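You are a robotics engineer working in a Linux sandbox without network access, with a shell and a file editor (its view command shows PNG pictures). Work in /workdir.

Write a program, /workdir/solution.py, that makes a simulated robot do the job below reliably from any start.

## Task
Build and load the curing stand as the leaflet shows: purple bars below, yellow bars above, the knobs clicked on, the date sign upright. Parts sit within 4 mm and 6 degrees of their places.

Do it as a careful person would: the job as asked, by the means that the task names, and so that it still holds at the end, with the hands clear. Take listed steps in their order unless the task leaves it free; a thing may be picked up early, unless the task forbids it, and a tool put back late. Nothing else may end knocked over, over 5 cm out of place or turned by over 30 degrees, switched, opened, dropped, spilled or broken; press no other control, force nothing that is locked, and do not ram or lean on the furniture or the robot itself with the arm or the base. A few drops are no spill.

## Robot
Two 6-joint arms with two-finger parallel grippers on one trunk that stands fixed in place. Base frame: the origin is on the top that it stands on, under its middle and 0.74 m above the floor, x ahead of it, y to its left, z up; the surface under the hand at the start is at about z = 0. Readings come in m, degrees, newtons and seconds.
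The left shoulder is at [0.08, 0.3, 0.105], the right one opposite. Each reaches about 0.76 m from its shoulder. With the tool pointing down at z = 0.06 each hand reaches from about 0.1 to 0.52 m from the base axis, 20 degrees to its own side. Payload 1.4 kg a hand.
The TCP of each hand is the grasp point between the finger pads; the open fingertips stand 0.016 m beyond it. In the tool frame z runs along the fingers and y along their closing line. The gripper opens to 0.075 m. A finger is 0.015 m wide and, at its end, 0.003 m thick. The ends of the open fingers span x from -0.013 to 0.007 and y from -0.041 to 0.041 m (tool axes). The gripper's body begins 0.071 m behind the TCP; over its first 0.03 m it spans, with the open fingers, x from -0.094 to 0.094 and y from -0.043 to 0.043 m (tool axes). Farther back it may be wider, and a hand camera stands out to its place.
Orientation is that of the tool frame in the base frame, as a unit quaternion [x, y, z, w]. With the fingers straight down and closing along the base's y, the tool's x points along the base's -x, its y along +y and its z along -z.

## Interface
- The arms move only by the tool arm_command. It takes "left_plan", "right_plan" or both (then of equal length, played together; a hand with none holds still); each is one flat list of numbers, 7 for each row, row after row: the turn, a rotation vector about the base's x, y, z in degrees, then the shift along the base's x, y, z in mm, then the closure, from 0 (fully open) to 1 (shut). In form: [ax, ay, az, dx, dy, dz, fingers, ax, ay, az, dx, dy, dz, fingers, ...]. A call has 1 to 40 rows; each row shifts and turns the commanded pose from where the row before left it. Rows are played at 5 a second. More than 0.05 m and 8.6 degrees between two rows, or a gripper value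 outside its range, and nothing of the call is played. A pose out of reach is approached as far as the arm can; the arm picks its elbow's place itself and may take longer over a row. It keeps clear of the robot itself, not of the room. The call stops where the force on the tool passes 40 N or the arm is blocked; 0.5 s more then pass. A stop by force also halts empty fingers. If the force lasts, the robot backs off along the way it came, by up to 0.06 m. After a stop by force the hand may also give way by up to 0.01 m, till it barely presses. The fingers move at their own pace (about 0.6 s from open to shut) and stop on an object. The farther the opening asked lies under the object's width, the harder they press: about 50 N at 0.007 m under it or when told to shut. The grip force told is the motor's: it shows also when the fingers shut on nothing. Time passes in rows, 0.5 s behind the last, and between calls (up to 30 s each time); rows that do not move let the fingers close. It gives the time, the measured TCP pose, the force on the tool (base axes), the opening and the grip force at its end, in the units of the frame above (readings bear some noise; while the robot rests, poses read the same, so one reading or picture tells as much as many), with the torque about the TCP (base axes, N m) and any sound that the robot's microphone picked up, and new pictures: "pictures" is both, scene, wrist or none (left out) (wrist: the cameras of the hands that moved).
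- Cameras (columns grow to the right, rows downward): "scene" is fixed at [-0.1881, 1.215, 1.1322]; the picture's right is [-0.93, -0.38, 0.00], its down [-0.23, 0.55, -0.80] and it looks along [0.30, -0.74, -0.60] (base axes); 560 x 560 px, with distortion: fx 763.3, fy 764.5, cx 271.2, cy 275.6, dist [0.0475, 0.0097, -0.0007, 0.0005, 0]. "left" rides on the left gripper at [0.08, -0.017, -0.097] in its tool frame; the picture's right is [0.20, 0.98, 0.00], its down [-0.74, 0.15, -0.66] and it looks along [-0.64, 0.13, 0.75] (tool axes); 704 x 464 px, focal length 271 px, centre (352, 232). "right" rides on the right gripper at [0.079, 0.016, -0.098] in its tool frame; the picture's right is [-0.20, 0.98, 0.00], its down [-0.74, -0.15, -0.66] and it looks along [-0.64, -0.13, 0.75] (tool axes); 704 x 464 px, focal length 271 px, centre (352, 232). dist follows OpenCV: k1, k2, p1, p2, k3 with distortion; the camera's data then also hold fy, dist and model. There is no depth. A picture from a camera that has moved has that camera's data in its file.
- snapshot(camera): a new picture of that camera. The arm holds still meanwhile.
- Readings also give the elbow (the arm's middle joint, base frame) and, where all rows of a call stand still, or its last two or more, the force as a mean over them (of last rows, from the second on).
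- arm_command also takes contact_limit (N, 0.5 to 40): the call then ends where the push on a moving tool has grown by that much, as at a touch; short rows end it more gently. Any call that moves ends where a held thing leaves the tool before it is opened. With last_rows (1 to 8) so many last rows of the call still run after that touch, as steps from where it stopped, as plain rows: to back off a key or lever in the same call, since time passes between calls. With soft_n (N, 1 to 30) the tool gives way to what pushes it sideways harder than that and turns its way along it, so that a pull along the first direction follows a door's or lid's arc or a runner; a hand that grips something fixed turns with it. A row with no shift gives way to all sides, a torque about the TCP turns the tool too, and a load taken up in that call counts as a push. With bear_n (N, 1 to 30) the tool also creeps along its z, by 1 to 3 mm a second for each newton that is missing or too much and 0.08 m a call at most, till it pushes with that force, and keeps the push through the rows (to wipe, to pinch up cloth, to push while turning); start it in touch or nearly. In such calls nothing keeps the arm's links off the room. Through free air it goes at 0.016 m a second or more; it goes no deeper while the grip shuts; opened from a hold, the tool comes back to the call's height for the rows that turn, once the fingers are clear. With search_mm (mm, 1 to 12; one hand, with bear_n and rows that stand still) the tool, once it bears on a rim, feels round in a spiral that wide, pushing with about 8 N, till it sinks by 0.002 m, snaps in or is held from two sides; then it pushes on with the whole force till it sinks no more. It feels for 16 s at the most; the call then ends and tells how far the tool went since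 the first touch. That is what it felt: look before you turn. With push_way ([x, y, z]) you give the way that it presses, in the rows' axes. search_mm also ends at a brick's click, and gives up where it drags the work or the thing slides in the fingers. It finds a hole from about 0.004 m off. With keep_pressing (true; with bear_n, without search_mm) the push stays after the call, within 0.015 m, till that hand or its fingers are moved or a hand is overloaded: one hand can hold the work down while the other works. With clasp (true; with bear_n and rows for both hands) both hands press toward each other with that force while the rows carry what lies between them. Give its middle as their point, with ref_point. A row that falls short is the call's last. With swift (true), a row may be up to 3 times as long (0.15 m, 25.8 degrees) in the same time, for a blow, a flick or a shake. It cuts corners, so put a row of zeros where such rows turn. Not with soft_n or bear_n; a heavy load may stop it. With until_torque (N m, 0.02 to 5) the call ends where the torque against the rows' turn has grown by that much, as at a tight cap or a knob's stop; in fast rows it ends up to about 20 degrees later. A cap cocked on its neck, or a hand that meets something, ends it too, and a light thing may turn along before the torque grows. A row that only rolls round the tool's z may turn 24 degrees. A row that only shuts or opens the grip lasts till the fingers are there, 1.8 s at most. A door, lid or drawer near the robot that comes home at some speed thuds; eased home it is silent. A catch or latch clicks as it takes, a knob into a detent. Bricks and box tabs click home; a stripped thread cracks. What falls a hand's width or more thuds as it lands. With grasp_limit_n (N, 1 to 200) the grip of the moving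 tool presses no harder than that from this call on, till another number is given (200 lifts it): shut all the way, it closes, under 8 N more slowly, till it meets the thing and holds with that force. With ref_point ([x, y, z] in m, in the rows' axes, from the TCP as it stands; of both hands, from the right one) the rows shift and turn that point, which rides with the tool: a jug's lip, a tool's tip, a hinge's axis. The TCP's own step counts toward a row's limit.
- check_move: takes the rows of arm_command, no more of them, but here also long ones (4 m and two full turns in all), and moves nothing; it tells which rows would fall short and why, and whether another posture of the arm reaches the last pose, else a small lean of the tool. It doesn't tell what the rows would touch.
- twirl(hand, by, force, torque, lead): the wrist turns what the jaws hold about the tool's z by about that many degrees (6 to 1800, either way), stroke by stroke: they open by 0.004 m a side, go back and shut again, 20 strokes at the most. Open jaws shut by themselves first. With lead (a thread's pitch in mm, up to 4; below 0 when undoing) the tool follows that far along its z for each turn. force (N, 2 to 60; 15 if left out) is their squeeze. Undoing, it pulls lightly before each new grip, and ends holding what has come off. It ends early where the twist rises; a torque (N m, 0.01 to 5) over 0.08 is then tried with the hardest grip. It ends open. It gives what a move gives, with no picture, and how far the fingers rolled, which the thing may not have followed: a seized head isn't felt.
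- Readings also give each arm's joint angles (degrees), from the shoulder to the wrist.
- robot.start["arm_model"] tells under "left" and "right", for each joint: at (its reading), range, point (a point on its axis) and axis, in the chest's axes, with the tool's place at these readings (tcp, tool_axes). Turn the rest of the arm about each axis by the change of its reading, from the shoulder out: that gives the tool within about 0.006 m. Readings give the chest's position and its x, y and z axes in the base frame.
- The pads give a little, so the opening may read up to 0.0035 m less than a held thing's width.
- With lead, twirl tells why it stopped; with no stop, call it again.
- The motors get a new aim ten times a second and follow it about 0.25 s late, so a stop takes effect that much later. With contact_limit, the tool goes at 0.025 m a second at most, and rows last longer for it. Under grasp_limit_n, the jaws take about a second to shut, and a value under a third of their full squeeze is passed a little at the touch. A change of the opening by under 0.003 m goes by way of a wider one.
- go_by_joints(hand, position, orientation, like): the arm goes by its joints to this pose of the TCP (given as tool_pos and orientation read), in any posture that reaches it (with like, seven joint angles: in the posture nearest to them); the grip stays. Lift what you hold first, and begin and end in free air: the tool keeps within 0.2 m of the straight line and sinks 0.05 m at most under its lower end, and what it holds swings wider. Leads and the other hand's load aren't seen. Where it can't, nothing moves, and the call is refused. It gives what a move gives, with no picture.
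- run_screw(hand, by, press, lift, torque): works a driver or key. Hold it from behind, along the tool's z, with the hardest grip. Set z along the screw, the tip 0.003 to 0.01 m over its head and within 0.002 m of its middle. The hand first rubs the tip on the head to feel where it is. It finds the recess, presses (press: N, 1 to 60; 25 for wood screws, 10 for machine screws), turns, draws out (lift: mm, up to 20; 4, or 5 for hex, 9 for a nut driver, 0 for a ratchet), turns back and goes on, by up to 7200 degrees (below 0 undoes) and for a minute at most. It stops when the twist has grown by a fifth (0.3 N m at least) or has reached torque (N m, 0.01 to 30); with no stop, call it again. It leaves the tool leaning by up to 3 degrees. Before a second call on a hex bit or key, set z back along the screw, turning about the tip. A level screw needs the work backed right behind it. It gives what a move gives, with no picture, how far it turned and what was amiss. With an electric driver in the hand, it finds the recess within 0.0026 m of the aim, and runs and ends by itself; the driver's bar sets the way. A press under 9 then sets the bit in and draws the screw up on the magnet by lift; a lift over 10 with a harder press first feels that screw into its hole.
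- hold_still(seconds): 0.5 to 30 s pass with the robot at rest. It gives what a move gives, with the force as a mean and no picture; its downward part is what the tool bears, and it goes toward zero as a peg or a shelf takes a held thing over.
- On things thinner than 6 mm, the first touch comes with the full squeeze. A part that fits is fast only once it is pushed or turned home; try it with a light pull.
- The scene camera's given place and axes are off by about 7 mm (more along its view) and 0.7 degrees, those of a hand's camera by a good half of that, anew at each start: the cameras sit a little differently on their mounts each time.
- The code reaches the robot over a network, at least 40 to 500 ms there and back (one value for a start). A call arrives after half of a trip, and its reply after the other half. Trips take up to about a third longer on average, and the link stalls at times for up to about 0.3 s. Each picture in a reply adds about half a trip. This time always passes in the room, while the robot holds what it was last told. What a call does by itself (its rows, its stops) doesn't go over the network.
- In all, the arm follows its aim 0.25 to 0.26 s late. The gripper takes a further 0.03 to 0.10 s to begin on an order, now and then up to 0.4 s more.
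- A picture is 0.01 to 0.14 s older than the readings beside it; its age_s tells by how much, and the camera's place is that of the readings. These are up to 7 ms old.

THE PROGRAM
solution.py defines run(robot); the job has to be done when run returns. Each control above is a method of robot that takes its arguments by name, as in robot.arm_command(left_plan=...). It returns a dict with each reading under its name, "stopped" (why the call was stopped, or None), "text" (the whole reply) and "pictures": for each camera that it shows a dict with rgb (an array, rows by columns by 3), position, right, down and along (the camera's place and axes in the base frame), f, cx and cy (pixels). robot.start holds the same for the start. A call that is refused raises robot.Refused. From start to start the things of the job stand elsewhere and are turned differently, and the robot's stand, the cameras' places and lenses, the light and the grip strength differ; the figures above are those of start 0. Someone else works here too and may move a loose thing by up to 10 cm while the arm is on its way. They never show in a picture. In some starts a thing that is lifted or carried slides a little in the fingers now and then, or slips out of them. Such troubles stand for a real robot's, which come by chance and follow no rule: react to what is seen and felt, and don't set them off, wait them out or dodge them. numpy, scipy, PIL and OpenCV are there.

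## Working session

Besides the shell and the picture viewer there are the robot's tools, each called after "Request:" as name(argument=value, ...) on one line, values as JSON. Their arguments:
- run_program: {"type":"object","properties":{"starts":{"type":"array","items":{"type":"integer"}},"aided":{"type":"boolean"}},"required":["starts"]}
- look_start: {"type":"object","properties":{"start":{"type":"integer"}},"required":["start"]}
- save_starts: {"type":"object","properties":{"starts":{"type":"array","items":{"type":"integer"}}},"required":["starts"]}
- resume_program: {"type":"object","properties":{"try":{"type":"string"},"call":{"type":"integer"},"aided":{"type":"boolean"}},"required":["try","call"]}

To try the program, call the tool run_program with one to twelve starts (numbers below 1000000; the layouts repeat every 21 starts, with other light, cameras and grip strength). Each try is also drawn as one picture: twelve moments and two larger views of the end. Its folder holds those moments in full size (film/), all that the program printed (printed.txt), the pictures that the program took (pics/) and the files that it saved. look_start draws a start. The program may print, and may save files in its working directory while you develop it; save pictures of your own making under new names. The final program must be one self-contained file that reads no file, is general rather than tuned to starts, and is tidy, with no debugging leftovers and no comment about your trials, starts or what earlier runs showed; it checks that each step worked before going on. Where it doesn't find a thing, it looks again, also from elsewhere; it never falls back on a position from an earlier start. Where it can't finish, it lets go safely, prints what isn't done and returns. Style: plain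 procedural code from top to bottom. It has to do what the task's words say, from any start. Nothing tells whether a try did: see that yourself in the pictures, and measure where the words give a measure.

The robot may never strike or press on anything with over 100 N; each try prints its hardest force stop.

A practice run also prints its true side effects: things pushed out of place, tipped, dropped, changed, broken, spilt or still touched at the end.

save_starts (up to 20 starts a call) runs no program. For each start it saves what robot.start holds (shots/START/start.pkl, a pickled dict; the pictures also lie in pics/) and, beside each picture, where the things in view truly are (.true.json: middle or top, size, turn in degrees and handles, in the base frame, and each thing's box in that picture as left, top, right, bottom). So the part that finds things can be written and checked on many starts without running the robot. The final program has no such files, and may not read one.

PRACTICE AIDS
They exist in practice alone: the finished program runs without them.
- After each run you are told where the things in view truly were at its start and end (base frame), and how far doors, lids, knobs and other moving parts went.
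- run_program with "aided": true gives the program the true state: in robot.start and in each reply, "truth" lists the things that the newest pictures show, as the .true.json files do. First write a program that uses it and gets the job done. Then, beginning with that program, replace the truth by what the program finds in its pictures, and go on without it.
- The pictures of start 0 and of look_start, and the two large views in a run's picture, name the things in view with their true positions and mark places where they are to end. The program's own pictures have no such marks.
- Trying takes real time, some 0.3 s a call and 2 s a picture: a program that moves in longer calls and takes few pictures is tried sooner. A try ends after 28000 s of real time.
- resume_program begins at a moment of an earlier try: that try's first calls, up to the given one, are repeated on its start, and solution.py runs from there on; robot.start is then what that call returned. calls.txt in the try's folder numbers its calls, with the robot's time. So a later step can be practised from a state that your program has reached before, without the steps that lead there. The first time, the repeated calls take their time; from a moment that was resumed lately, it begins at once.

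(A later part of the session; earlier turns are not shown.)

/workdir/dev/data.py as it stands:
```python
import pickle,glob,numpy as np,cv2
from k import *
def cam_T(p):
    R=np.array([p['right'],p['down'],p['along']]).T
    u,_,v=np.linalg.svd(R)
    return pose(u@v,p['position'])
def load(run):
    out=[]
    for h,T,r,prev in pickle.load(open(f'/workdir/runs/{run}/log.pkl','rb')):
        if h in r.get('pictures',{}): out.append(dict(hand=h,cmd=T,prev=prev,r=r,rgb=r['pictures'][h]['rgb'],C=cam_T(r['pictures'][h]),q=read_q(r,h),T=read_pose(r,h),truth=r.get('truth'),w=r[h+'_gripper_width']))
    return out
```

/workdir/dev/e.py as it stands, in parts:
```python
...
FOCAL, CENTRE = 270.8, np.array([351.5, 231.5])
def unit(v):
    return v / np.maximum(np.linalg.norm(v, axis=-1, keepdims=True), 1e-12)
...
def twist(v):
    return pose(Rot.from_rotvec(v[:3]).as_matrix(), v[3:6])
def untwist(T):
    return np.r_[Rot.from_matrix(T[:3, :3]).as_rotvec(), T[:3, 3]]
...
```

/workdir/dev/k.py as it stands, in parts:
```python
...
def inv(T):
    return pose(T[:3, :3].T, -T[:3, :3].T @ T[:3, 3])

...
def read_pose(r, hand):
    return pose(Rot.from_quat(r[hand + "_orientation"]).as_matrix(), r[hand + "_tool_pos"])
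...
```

View /workdir/tmp/m.png

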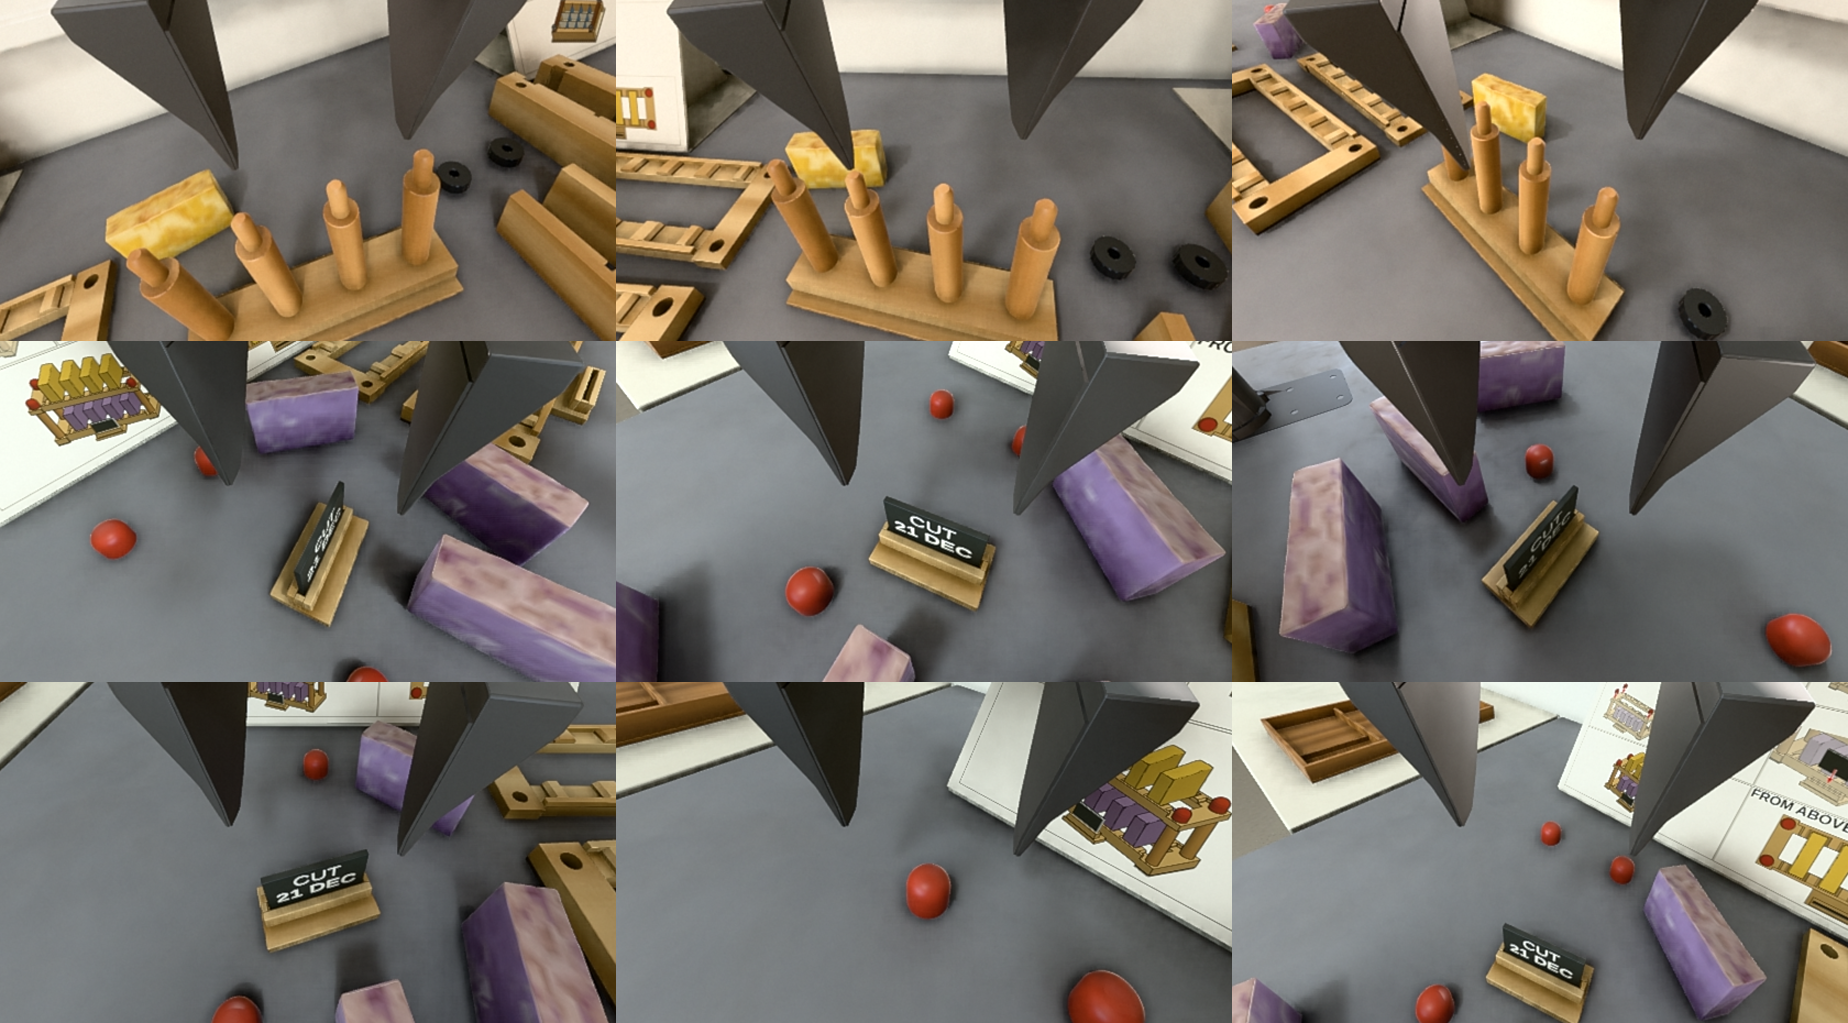

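View /workdir/tmp/m2.png

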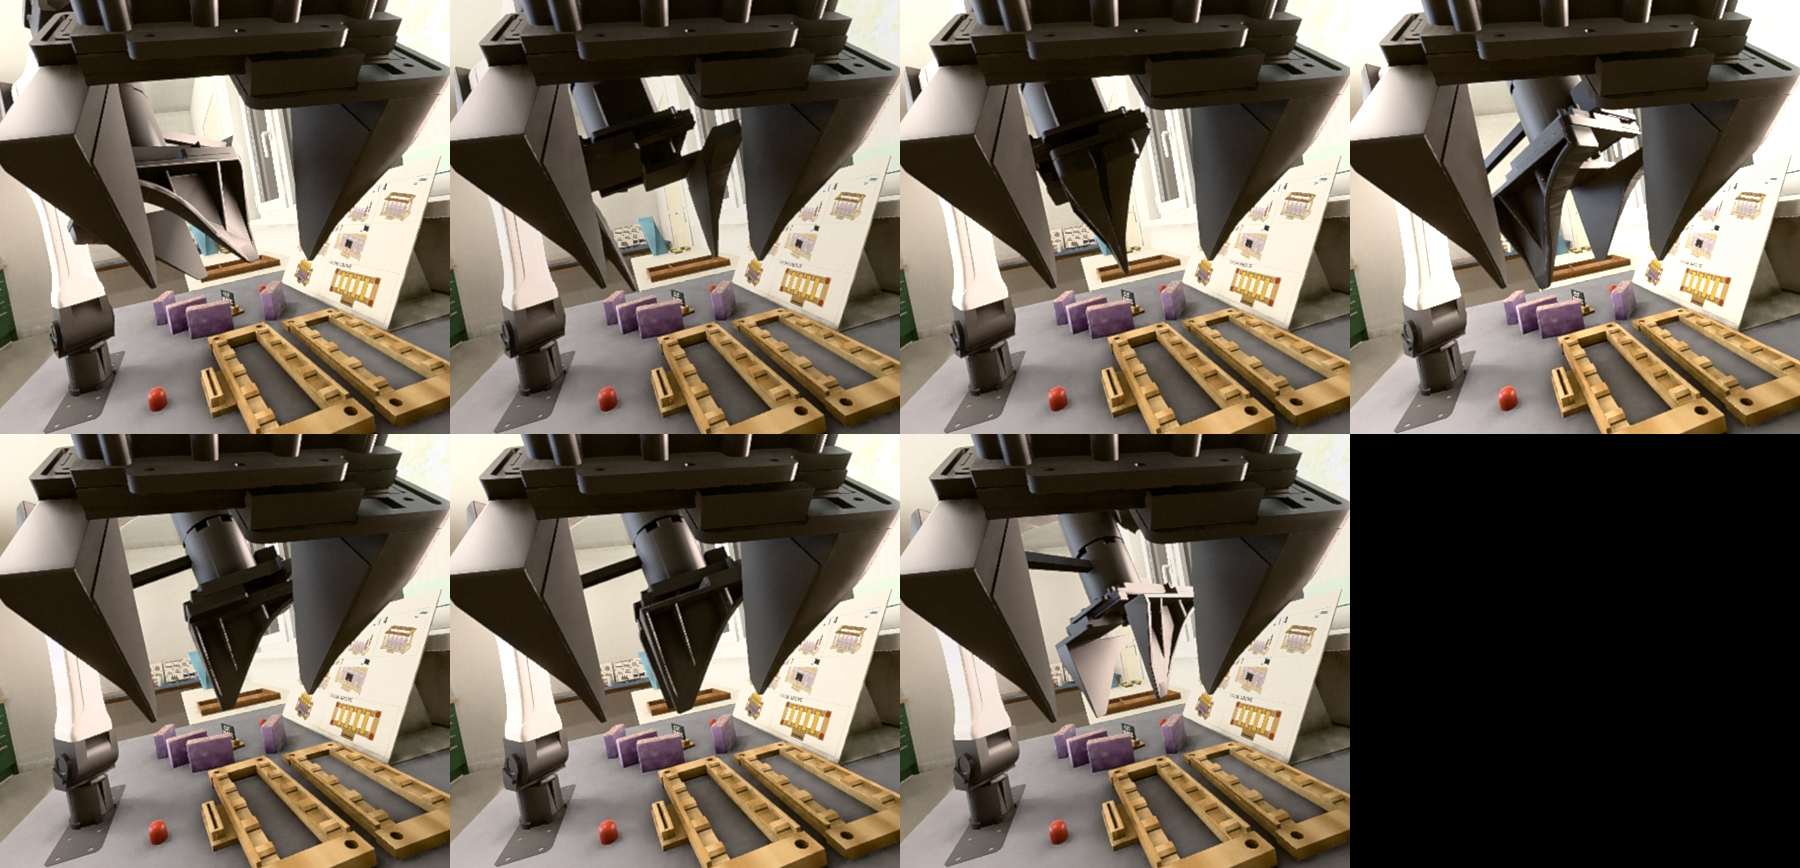

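```bash
cd /workdir/dev; python3 - <<'E'
from data import *
from e import *
import armfit
np.set_printoptions(precision=1,suppress=True,linewidth=200)
D,x,_=pickle.load(open('../runs/005_start16/fit.pkl','rb'))
M=twist(np.mean([untwist(inv(d['T'])@d['C']) for d in D if d['hand']=='left'],0))@twist(x[7:13])
def ray(u): return unit(M[:3,:3]@np.r_[(np.array(u)-CENTRE)/FOCAL,1])
op=lambda p:[120+(p[0]+.5)/2.5-.5,160+(p[1]+.5)/2.5-.5]
cl=lambda p:[180+(p[0]-1100+.5)/2.5-.5,160+(p[1]+.5)/2.5-.5]
def tri(a,b,s):
    A=np.zeros((3,3));B=np.zeros(3)
    for r,o in ((ray(op(a)),M[:3,3]-[0,s*.0375,0]),(ray(cl(b)),M[:3,3])):
        P=np.eye(3)-np.outer(r,r);A+=P;B+=P@o
    return np.linalg.solve(A,B)*1000
for n,a,b,s in [('tipo',(376,52),(1524,88),-1),('tipi',(386,56),(1532,90),-1),('knee',(326,122),(1503,168),-1),('sh',(15,345),(1333,393),-1),('ib',(181,433),(1503,470),-1),('pad',(220,368),(1519,412),-1),
 ('tipi',(767,121),(1532,90),1),('tipo',(775,124),(1541,93),1),('knee',(819,178),(1567,170),1),('sh',(1010,420),(1700,395),1),('ob',(1063,535),(1727,508),1),('ib',(944,522),(1577,492),1),('pad',(903,445),(1561,415),1),('sl',(620,497),(1205,463),1),('sl',(1093,578),(1743,568),1),('blk',(866,547),(1470,520),1),('blk',(612,530),(1180,500),1)]:
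    print(n,s,tri(a,b,s))
for n,p,y in [('Btipback',(745,152),.0375),('Bback',(735,260),.0375),('Bback',(720,497),.0375),('Bpadline',(833,513),.0375),('Atipback',(386,105),-.0375),('Aback',(370,210),-.0375),('Aback',(290,560),-.0375),('Apadline',(267,558),-.0375)]:
    r=ray(op(p)); print(n,(M[:3,3]+r*(y-M[1,3])/r[1])*1000)
for n,p,z in [('rail',(213,558),-.072),('rail',(600,585),-.072),('rail',(175,672),-.085),('rail',(968,715),-.09),('Aslider',(95,598),-.072),('Aslider',(72,650),-.08),('Aob',(-10,422),-.06),('railR',(1890-1100+150,608),-.072)]:
    r=ray(op(p)); print(n,(M[:3,3]+r*(z-M[2,3])/r[2])*1000)
print(M[:3,3]*1000)
D=load('006_start2')
im=cv2.resize((255*(D[38]['rgb'][:,:,::-1]/255.)**.6).astype(np.uint8)[::-1,::-1][40:330,200:460],None,fx=3,fy=3,interpolation=cv2.INTER_CUBIC)
im2=cv2.resize((255*(D[35]['rgb'][:,:,::-1]/255.)**.6).astype(np.uint8)[::-1,::-1][40:330,200:460],None,fx=3,fy=3,interpolation=cv2.INTER_CUBIC)
cv2.imwrite('../tmp/m.png',np.hstack([im,im2]))
for i in (38,35):
    C=inv(read_pose(D[i]['r'],'left'))@D[i]['C']; print(C[:3]*[1,1,1,1000])
E
```

```text
tipo -1 [ 6.7 -1.3 13.6]
tipi -1 [ 5.9  0.5 14.3]
knee -1 [ 5.5 -4.4 -8.6]
sh -1 [  8.  -22.8 -55.2]
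ib -1 [  7.9  -3.6 -62.4]
pad -1 [  9.4  -2.1 -56. ]
tipi 1 [ 7.4  0.1 12.2]
tipo 1 [ 7.1  2.  12.2]
knee 1 [ 6.3  6.6 -5.4]
sh 1 [  6.   22.2 -49. ]
ob 1 [  4.   23.5 -62.6]
ib 1 [  7.4   4.6 -63.9]
pad 1 [  7.1   3.3 -54.8]
sl 1 [  6.8 -33.5 -64.2]
sl 1 [  4.8  23.5 -68.4]
blk 1 [  8.1  -6.8 -67.8]
blk 1 [  6.8 -34.5 -67.7]
Btipback [-2.8 37.5 15. ]
Bback [-17.5  37.5  -2.5]
Bback [-44.   37.5 -39.3]
Bpadline [ -7.3  37.5 -57.3]
Atipback [ -8.  -37.5  17.8]
Aback [-24.8 -37.5   4. ]
Aback [-51.2 -37.5 -53.1]
Apadline [-32.8 -37.5 -59.3]
rail [  4.  -34.9 -72. ]
rail [  4.3   2.2 -72. ]
rail [ 23.7 -29.4 -85. ]
rail [ 46.6   7.6 -90. ]
Aslider [ -9.6 -48.3 -72. ]
Aslider [  5.5 -42.5 -80. ]
Aob [  1.6 -61.7 -60. ]
railR [  4.7  39.6 -72. ]
[ 77.7 -15.4 -96.5]
[[   0.9   -0.3   -0.1   23.9]
 [   0.1   -0.1    1.  -248.8]
 [  -0.3   -0.9   -0.1   -0.9]]
[[   0.1   -0.1    1.  -250. ]
 [  -0.9    0.3    0.1  -21.9]
 [  -0.3   -0.9   -0.1    4. ]]
```

View /workdir/tmp/m.png

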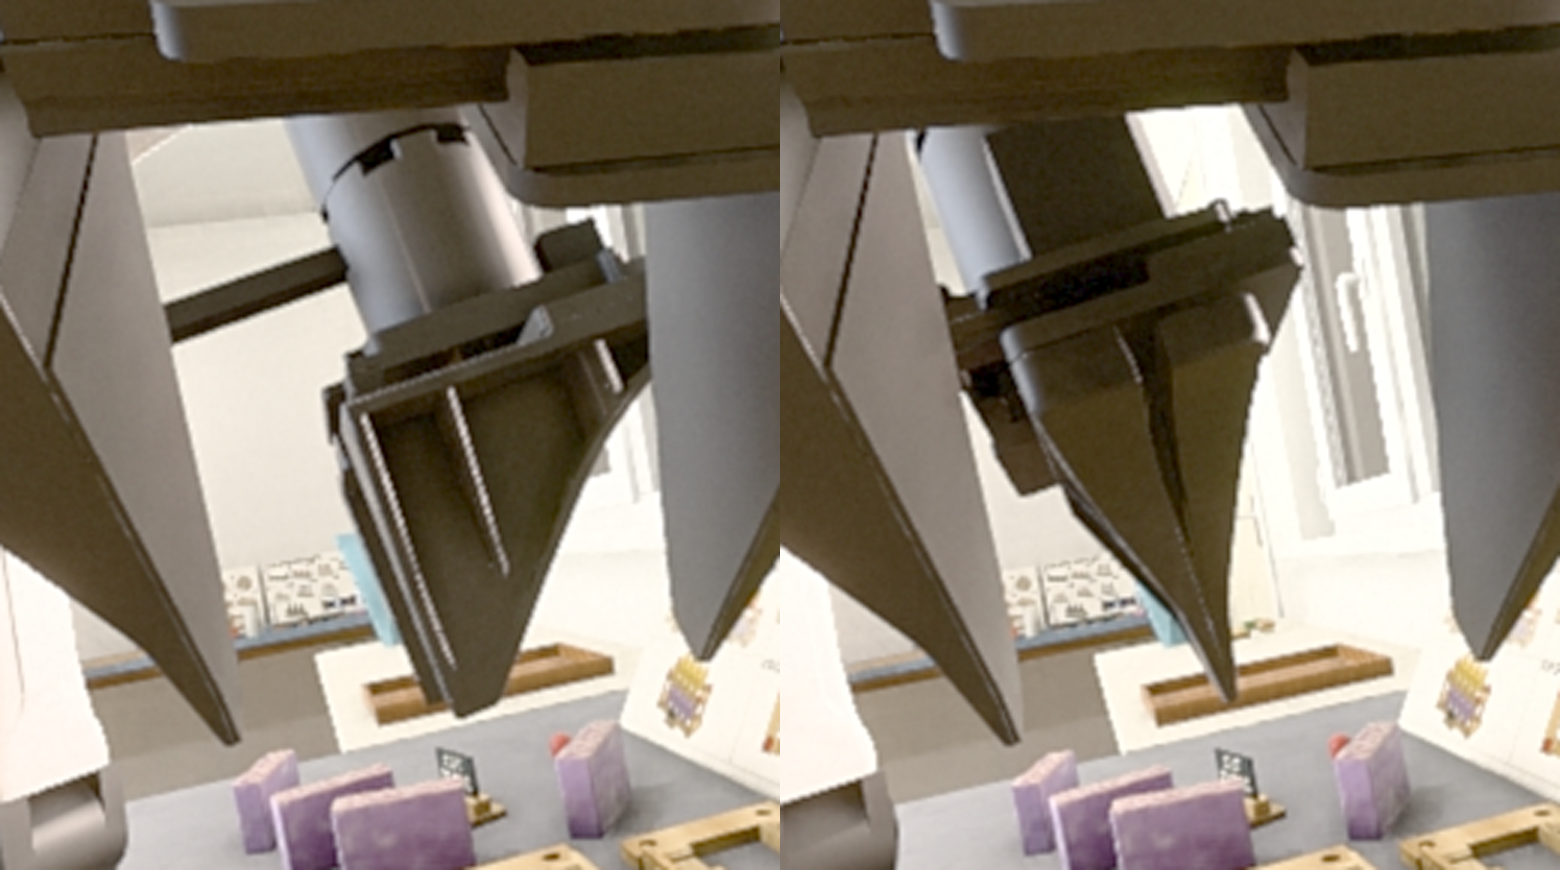

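```bash
cd /workdir; ls -la . dev runs shots | head -120; wc -l dev/*.py
```

```text
.:
total 44
drwxr-xr-x  8 agent agent 4096 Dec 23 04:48 .
drwxr-xr-x 22 root  root  4096 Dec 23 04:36 ..
drwxr-xr-x  2 agent agent 4096 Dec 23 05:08 dev
drwxr-xr-x  2 agent agent 4096 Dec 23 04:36 pics
drwxr-xr-x 10 agent agent 4096 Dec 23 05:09 runs
drwxr-xr-x 22 agent agent 4096 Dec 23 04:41 shots
-rw-r--r--  1 agent agent 6291 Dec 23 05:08 solution.py
drwxr-xr-x  3 agent agent 4096 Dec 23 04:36 start0
drwxr-xr-x  2 agent agent 4096 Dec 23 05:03 tmp

dev:
total 92
drwxr-xr-x 2 agent agent 4096 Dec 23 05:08 .
drwxr-xr-x 8 agent agent 4096 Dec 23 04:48 ..
-rw-r--r-- 1 agent agent 2288 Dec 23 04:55 armfit.py
-rw-r--r-- 1 agent agent 1243 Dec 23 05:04 c.py
-rw-r--r-- 1 agent agent 1119 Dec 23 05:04 col.py
-rw-r--r-- 1 agent agent  511 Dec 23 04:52 data.py
-rw-r--r-- 1 agent agent 5540 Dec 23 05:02 e.py
-rw-r--r-- 1 agent agent  848 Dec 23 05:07 fric.py
-rw-r--r-- 1 agent agent 4948 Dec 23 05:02 geo.py
-rw-r--r-- 1 agent agent 2566 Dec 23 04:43 k.py
-rw-r--r-- 1 agent agent 1353 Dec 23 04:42 kin.py
-rw-r--r-- 1 agent agent 1151 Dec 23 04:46 mont.py
-rw-r--r-- 1 agent agent 2710 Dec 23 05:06 plan_survey.py
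-rw-r--r-- 1 agent agent 2547 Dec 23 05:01 rough.py
-rw-r--r-- 1 agent agent 4356 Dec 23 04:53 sfm.py
-rw-r--r-- 1 agent agent  887 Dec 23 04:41 summ.py
-rw-r--r-- 1 agent agent  822 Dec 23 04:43 t1.py
-rw-r--r-- 1 agent agent 1820 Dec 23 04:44 x1.py
-rw-r--r-- 1 agent agent 3057 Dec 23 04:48 x2.py
-rw-r--r-- 1 agent agent 3725 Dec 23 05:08 x3.py

runs:
total 40
drwxr-xr-x 10 agent agent 4096 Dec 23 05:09 .
drwxr-xr-x  8 agent agent 4096 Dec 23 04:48 ..
drwxr-xr-x  3 agent agent 4096 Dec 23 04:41 002_start1
drwxr-xr-x  4 agent agent 4096 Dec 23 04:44 003_start2
drwxr-xr-x  4 agent agent 4096 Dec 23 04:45 004_start2
drwxr-xr-x  4 agent agent 4096 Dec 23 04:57 005_start13
drwxr-xr-x  4 agent agent 4096 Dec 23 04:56 005_start14
drwxr-xr-x  4 agent agent 4096 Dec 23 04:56 005_start16
drwxr-xr-x  4 agent agent 4096 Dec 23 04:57 005_start6
drwxr-xr-x  4 agent agent 4096 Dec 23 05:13 006_start2

shots:
total 88
drwxr-xr-x 22 agent agent 4096 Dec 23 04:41 .
drwxr-xr-x  8 agent agent 4096 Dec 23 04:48 ..
drwxr-xr-x  3 agent agent 4096 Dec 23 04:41 0
drwxr-xr-x  3 agent agent 4096 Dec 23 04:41 1
drwxr-xr-x  3 agent agent 4096 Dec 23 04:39 10
drwxr-xr-x  3 agent agent 4096 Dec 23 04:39 11
drwxr-xr-x  3 agent agent 4096 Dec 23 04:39 12
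drwxr-xr-x  3 agent agent 4096 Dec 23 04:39 13
drwxr-xr-x  3 agent agent 4096 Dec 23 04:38 14
drwxr-xr-x  3 agent agent 4096 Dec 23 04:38 15
drwxr-xr-x  3 agent agent 4096 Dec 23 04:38 16
drwxr-xr-x  3 agent agent 4096 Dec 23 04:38 17
drwxr-xr-x  3 agent agent 4096 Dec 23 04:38 18
drwxr-xr-x  3 agent agent 4096 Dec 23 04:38 19
drwxr-xr-x  3 agent agent 4096 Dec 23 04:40 2
drwxr-xr-x  3 agent agent 4096 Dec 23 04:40 3
drwxr-xr-x  3 agent agent 4096 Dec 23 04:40 4
drwxr-xr-x  3 agent agent 4096 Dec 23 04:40 5
drwxr-xr-x  3 agent agent 4096 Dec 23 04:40 6
drwxr-xr-x  3 agent agent 4096 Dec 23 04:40 7
drwxr-xr-x  3 agent agent 4096 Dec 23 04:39 8
drwxr-xr-x  3 agent agent 4096 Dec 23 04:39 9
   37 dev/armfit.py
   25 dev/c.py
   22 dev/col.py
   11 dev/data.py
  112 dev/e.py
   15 dev/fric.py
   79 dev/geo.py
   67 dev/k.py
   28 dev/kin.py
   22 dev/mont.py
   40 dev/plan_survey.py
   26 dev/rough.py
   70 dev/sfm.py
   18 dev/summ.py
   18 dev/t1.py
   35 dev/x1.py
   57 dev/x2.py
   61 dev/x3.py
  743 total
```

```bash
cd /workdir/dev; cat k.py e.py c.py data.py
```

```text
import numpy as np
import cv2
from scipy.spatial.transform import Rotation as Rot

SIDE = {"left": 1.0, "right": -1.0}
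SIGN = {"left": np.array([-1, 1, 1, 1, 1, 1.0]), "right": np.array([1, 1, 1, 1, -1, -1.0])}
LOW = np.array([-148, -88, 2, -88, 2, -118.0])
HIGH = np.array([173, 118, 175, 88, 178, 118.0])
DOWN = np.diag([-1.0, 1.0, -1.0])

def rx(a):
    c, s = np.cos(a), np.sin(a)
    return np.array([[1, 0, 0], [0, c, -s], [0, s, c]])
def ry(a):
    c, s = np.cos(a), np.sin(a)
    return np.array([[c, 0, s], [0, 1, 0], [-s, 0, c]])
def rz(a):
    c, s = np.cos(a), np.sin(a)
    return np.array([[c, -s, 0], [s, c, 0], [0, 0, 1]])
def pose(R, p):
    T = np.eye(4); T[:3, :3] = R; T[:3, 3] = p
    return T
def inv(T):
    return pose(T[:3, :3].T, -T[:3, :3].T @ T[:3, 3])

def fk(hand, q, full=False):
    a = np.radians((np.asarray(q, float) - [0, 0, 90, 90, 90, 0]) * SIGN[hand])
    R = rz(a[0])
    shoulder = np.array([0.06, 0.3 * SIDE[hand], 0.105]) + R @ [0.02, 0, 0]
    R = R @ ry(a[1])
    elbow = shoulder + R @ [0, 0, 0.264]
    R = R @ ry(a[2])
    fore = elbow + R @ [0.245, 0, 0.06]
    R = R @ ry(a[3])
    wrist = fore + R @ [0, 0, -0.074]
    R = R @ rx(a[4]) @ rz(a[5])
    T = pose(R @ DOWN, wrist + R @ [-0.044, 0, -0.1663])
    return (T, shoulder, elbow, fore, wrist) if full else T

def ik(hand, T):
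    R = T[:3, :3] @ DOWN
    w = T[:3, 3] - R @ [-0.044, 0, -0.1663] - [0.06, 0.3 * SIDE[hand], 0.105]
    a0 = np.arctan2(w[1], w[0])
    M = rz(-a0) @ R
    a4 = -np.arcsin(np.clip(M[1, 2], -1, 1))
    pitch = np.arctan2(M[0, 2], M[2, 2])
    a5 = np.arctan2(M[1, 0], M[1, 1])
    u = np.hypot(w[0], w[1]) - 0.02 + 0.074 * np.sin(pitch)
    v = w[2] + 0.074 * np.cos(pitch)
    l1, l2, d = 0.264, np.hypot(0.245, 0.06), np.hypot(u, v)
    c = (d * d - l1 * l1 - l2 * l2) / (2 * l1 * l2)
    if abs(c) > 1:
        return None
    bend = np.arccos(c)
    a1 = np.arctan2(u, v) - np.arctan2(l2 * np.sin(bend), l1 + l2 * np.cos(bend))
    a2 = bend - np.arctan2(0.245, 0.06)
    return np.degrees([a0, a1, a2, pitch - a1 - a2, a4, a5]) * SIGN[hand] + [0, 0, 90, 90, 90, 0]

def margin(hand, T):
    q = ik(hand, T)
    return -99.0 if q is None else float(min((q - LOW).min(), (HIGH - q).min()))
def read_pose(r, hand):
    return pose(Rot.from_quat(r[hand + "_orientation"]).as_matrix(), r[hand + "_tool_pos"])
def read_q(r, hand):
    return np.array(r[hand + "_joint angles"])[[0, 1, 3, 4, 5, 6]]
def tool(p, az=0.0, lean=0.0, roll=0.0):
    return pose(rz(np.radians(az)) @ ry(-np.radians(lean)) @ rz(np.radians(roll)) @ DOWN, p)
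from k import *
from scipy.spatial import ConvexHull

FOCAL, CENTRE = 270.8, np.array([351.5, 231.5])

def unit(v):
    return v / np.maximum(np.linalg.norm(v, axis=-1, keepdims=True), 1e-12)
def apply(T, P):
    return P @ T[:3, :3].T + T[:3, 3]
def twist(v):
    return pose(Rot.from_rotvec(v[:3]).as_matrix(), v[3:6])
def untwist(T):
    return np.r_[Rot.from_matrix(T[:3, :3]).as_rotvec(), T[:3, 3]]
def box(x0, x1, y0, y1, z0, z1):
    return np.array([[x, y, z] for x in (x0, x1) for y in (y0, y1) for z in (z0, z1)], float)
def ring(r, z, n=24, x=0.0, y=0.0):
    a = np.arange(n) * 2 * np.pi / n
    return np.c_[x + r * np.cos(a), y + r * np.sin(a), np.full(n, float(z))]
def lathe(profile, n=24):
    return np.vstack([ring(r, z, n) for r, z in profile])

def make_shape(solids, holes=(), step=2.5):
    """Convex solids and round holes (mm) -> face planes and sample points along the edges (m)."""
    planes, balls, rows, src = [], [], [], []
    for k, V in enumerate(solids):
        hull = ConvexHull(V)
        planes.append(np.unique(hull.equations.round(6), axis=0) * [1, 1, 1, 0.001])
        balls.append(np.r_[V.mean(0), np.linalg.norm(V - V.mean(0), axis=1).max()] / 1000)
        for f, tri in enumerate(hull.simplices):
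            for m, g in enumerate(hull.neighbors[f]):
                n1, n2 = hull.equations[f, :3], hull.equations[g, :3]
                if g < f or n1 @ n2 > 0.9995:
                    continue
                ia, ib = np.delete(tri, m)
                a, b = V[ia], V[ib]
                n = max(1, int(np.linalg.norm(b - a) / step))
                for t in (np.arange(n) + 0.5) / n:
                    rows.append(np.r_[(a + t * (b - a)) / 1000, unit(b - a), n1, n2, k]); src.append((k,ia,ib,t))
    for j,(x, y, z, r) in enumerate(holes):
        for m,p in enumerate(ring(1, 0, 24)):
            rows.append(np.r_[([x, y, z] + r * p) / 1000, -p[1], p[0], 0, 0, 0, 1, 0, 0, 1, -1]); src.append((-1,j,m,0))
    E = np.array(rows)
    keep = np.ones(len(E), bool)
    beside = np.sign((np.cross(E[:, 3:6], E[:, 6:9]) * E[:, 9:12]).sum(1))[:, None]
    for k, Q in enumerate(planes):
        for probe in (E[:, 6:9], E[:, 9:12]):
            depth = ((E[:, :3] + 2e-4 * probe) @ Q[:, :3].T + Q[:, 3]).max(1)
            flush = (probe @ Q[:, :3].T > 0.999) & (np.abs(E[:, :3] @ Q[:, :3].T + Q[:, 3]) < 1e-5)
            on = (E[:, :3] @ Q[:, :3].T + Q[:, 3]).max(1)
            keep &= ~((E[:, 12] != k) & (E[:, 12] >= 0) & ((on < -1e-5) | ((on < 1e-5) & flush.any(1))))
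    E = E[keep]
    return dict(planes=planes, balls=np.array(balls), P=E[:, :3], D=E[:, 3:6], N1=E[:, 6:9], N2=E[:, 9:12],
                sharp=((E[:, 6:9] * E[:, 9:12]).sum(1) < 0.8) | (E[:, 12] < 0), src=np.array(src)[keep], corners=np.vstack(solids) / 1000)

def hidden(eye, P, shape, T, grow=-0.0002):
    """Which points lie behind the shape (at pose T), seen from eye."""
    eye, P = apply(inv(T), eye), apply(inv(T), P)
    d = P - eye
    way = unit(d)
    out = np.zeros(len(P), bool)
    for Q, ball in zip(shape["planes"], shape["balls"]):
        c = ball[:3] - eye
        near = np.nonzero(~out & (c @ c - (way @ c) ** 2 < (ball[3] + 2 * abs(grow)) ** 2))[0]
        if len(near):
            rate = d[near] @ Q[:, :3].T
            t = (grow - Q[:, :3] @ eye - Q[:, 3]) / np.where(np.abs(rate) < 1e-12, 1e-12, rate)
            first = np.where(rate < 0, t, 0.0).max(1)
            last = np.where(rate >= 0, t, 1.0).min(1)
            out[near] = first < last
    return out

def project(C, P):
    c = (P - C[:3, 3]) @ C[:3, :3]
    return c[..., :2] / np.maximum(c[..., 2:], 1e-3) * FOCAL + CENTRE

def seen_edges(view, C, shape, T, others=()):
    eye = apply(inv(T), C[:3, 3])
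    ray = unit(eye - shape["P"])
    f1, f2 = (ray * shape["N1"]).sum(1), (ray * shape["N2"]).sum(1)
    outline = (f1 > 0) != (f2 > 0)
    i = np.nonzero(outline | (shape["sharp"] & (f1 > 0)))[0]
    P = apply(T, shape["P"][i])
    uv = project(C, P)
    ok = (uv > 4).all(1) & (uv < [699, 459]).all(1) & ((P - C[:3, 3]) @ C[:3, 2] > 0.02)
    i, P, uv = i[ok], P[ok], uv[ok]
    ok = view["clear"][uv[:, 1].round().astype(int), uv[:, 0].round().astype(int)] & ~hidden(C[:3, 3], P, shape, T)
    for other, place in others:
        ok[ok] = ~hidden(C[:3, 3], P[ok], other, place, 0.0008)
    i, P, uv = i[ok], P[ok], uv[ok]
    along = unit(project(C, P + 1e-4 * shape["D"][i] @ T[:3, :3].T) - uv)
    return i, P, uv, np.c_[-along[:, 1], along[:, 0]], outline[i]

def profiles(img, uv, n, reach):
    s = np.arange(-reach - 1, reach + 1.01, 0.5)
    out = 0
    for t in (-1.0, 0.0, 1.0):
        xy = (uv[:, None] + s[:, None] * n[:, None] + t * np.c_[n[:, 1], -n[:, 0]][:, None]).astype(np.float32)
        out = out + cv2.remap(img, xy[..., 0], xy[..., 1], cv2.INTER_CUBIC, borderMode=cv2.BORDER_REPLICATE) / 3
    return s[1:-1], out[:, 2:] - out[:, :-2]

def peaks(s, G, sigma, guess=0.0):
    top = (G[:, 1:-1] >= G[:, :-2]) & (G[:, 1:-1] > G[:, 2:])
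    score = top * np.sqrt(np.maximum(G[:, 1:-1],0)) * np.exp(-0.5 * ((s[1:-1] - np.reshape(guess, (-1, 1))) / sigma) ** 2)
    j = score.argmax(1) + 1
    k = np.arange(len(G))
    a, b, c = G[k, j - 1], G[k, j], G[k, j + 1]
    return s[j] + 0.25 * (a - c) / np.minimum(a - 2 * b + c, -1e-6) * top[k, j - 1], b * (score.max(1) > 0)

def point_jac(C, P, n):
    """How a point's picture moves along n (px) when the point moves (m)."""
    c = (P - C[:3, 3]) @ C[:3, :3]
    return np.c_[n, -(n * c[:, :2]).sum(1) / c[:, 2]] * (FOCAL / c[:, 2:]) @ C[:3, :3].T
from e import *
def ramp(x, a, b):
    return np.clip((x - a) / (b - a), 0, 1)

def colours(rgb, table):
    """The picture with the table's tint taken out, and how much each pixel looks like each material."""
    img = cv2.GaussianBlur(rgb.astype(np.float32), (0, 0), 0.6)
    soft = cv2.GaussianBlur(img, (0, 0), 0.7)
    L = np.log(soft + 8)
    u, v = L[..., 0] - L[..., 2], L[..., 1] - (L[..., 0] + L[..., 2]) / 2
    grey = table & (np.abs(u - 0.1) < 0.35) & (np.abs(v) < 0.07) & (soft[..., 1] > 35) & (soft.max(2) < 235)
    tint = np.ones(3)
    if grey.sum() > 500:
        grey &= u <= np.percentile(u[grey], 60)
        tint = np.median(soft[grey] / soft[grey][:, 1:2], axis=0)
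    img, soft = img / tint.astype(np.float32), soft / tint.astype(np.float32)
    R, G, B = cv2.split(soft)
    sat = (R - B) / (R + 10)
    hue = (G - B) / np.maximum(R - B, 4)
    magenta = (np.minimum(R, B + 0.25 * (R - B)) - G) / (R + 25)
    warm = ramp(sat, 0.17, 0.33) * ramp(hue, 0.33, 0.45)
    yellow = warm * ramp(hue, 0.70, 0.78)
    red = ramp(sat, 0.33, 0.55) * ramp(hue, 0.33, 0.22)
    purple = ramp(magenta, 0.005, 0.04) * ramp(sat, 0.55, 0.4)
    return dict(img=img, warm=warm, yellow=yellow, red=red, purple=purple, sat=sat, hue=hue)
import pickle,glob,numpy as np,cv2
from k import *
def cam_T(p):
    R=np.array([p['right'],p['down'],p['along']]).T
    u,_,v=np.linalg.svd(R)
    return pose(u@v,p['position'])
def load(run):
    out=[]
    for h,T,r,prev in pickle.load(open(f'/workdir/runs/{run}/log.pkl','rb')):
        if h in r.get('pictures',{}): out.append(dict(hand=h,cmd=T,prev=prev,r=r,rgb=r['pictures'][h]['rgb'],C=cam_T(r['pictures'][h]),q=read_q(r,h),T=read_pose(r,h),truth=r.get('truth'),w=r[h+'_gripper_width']))
    return out
```

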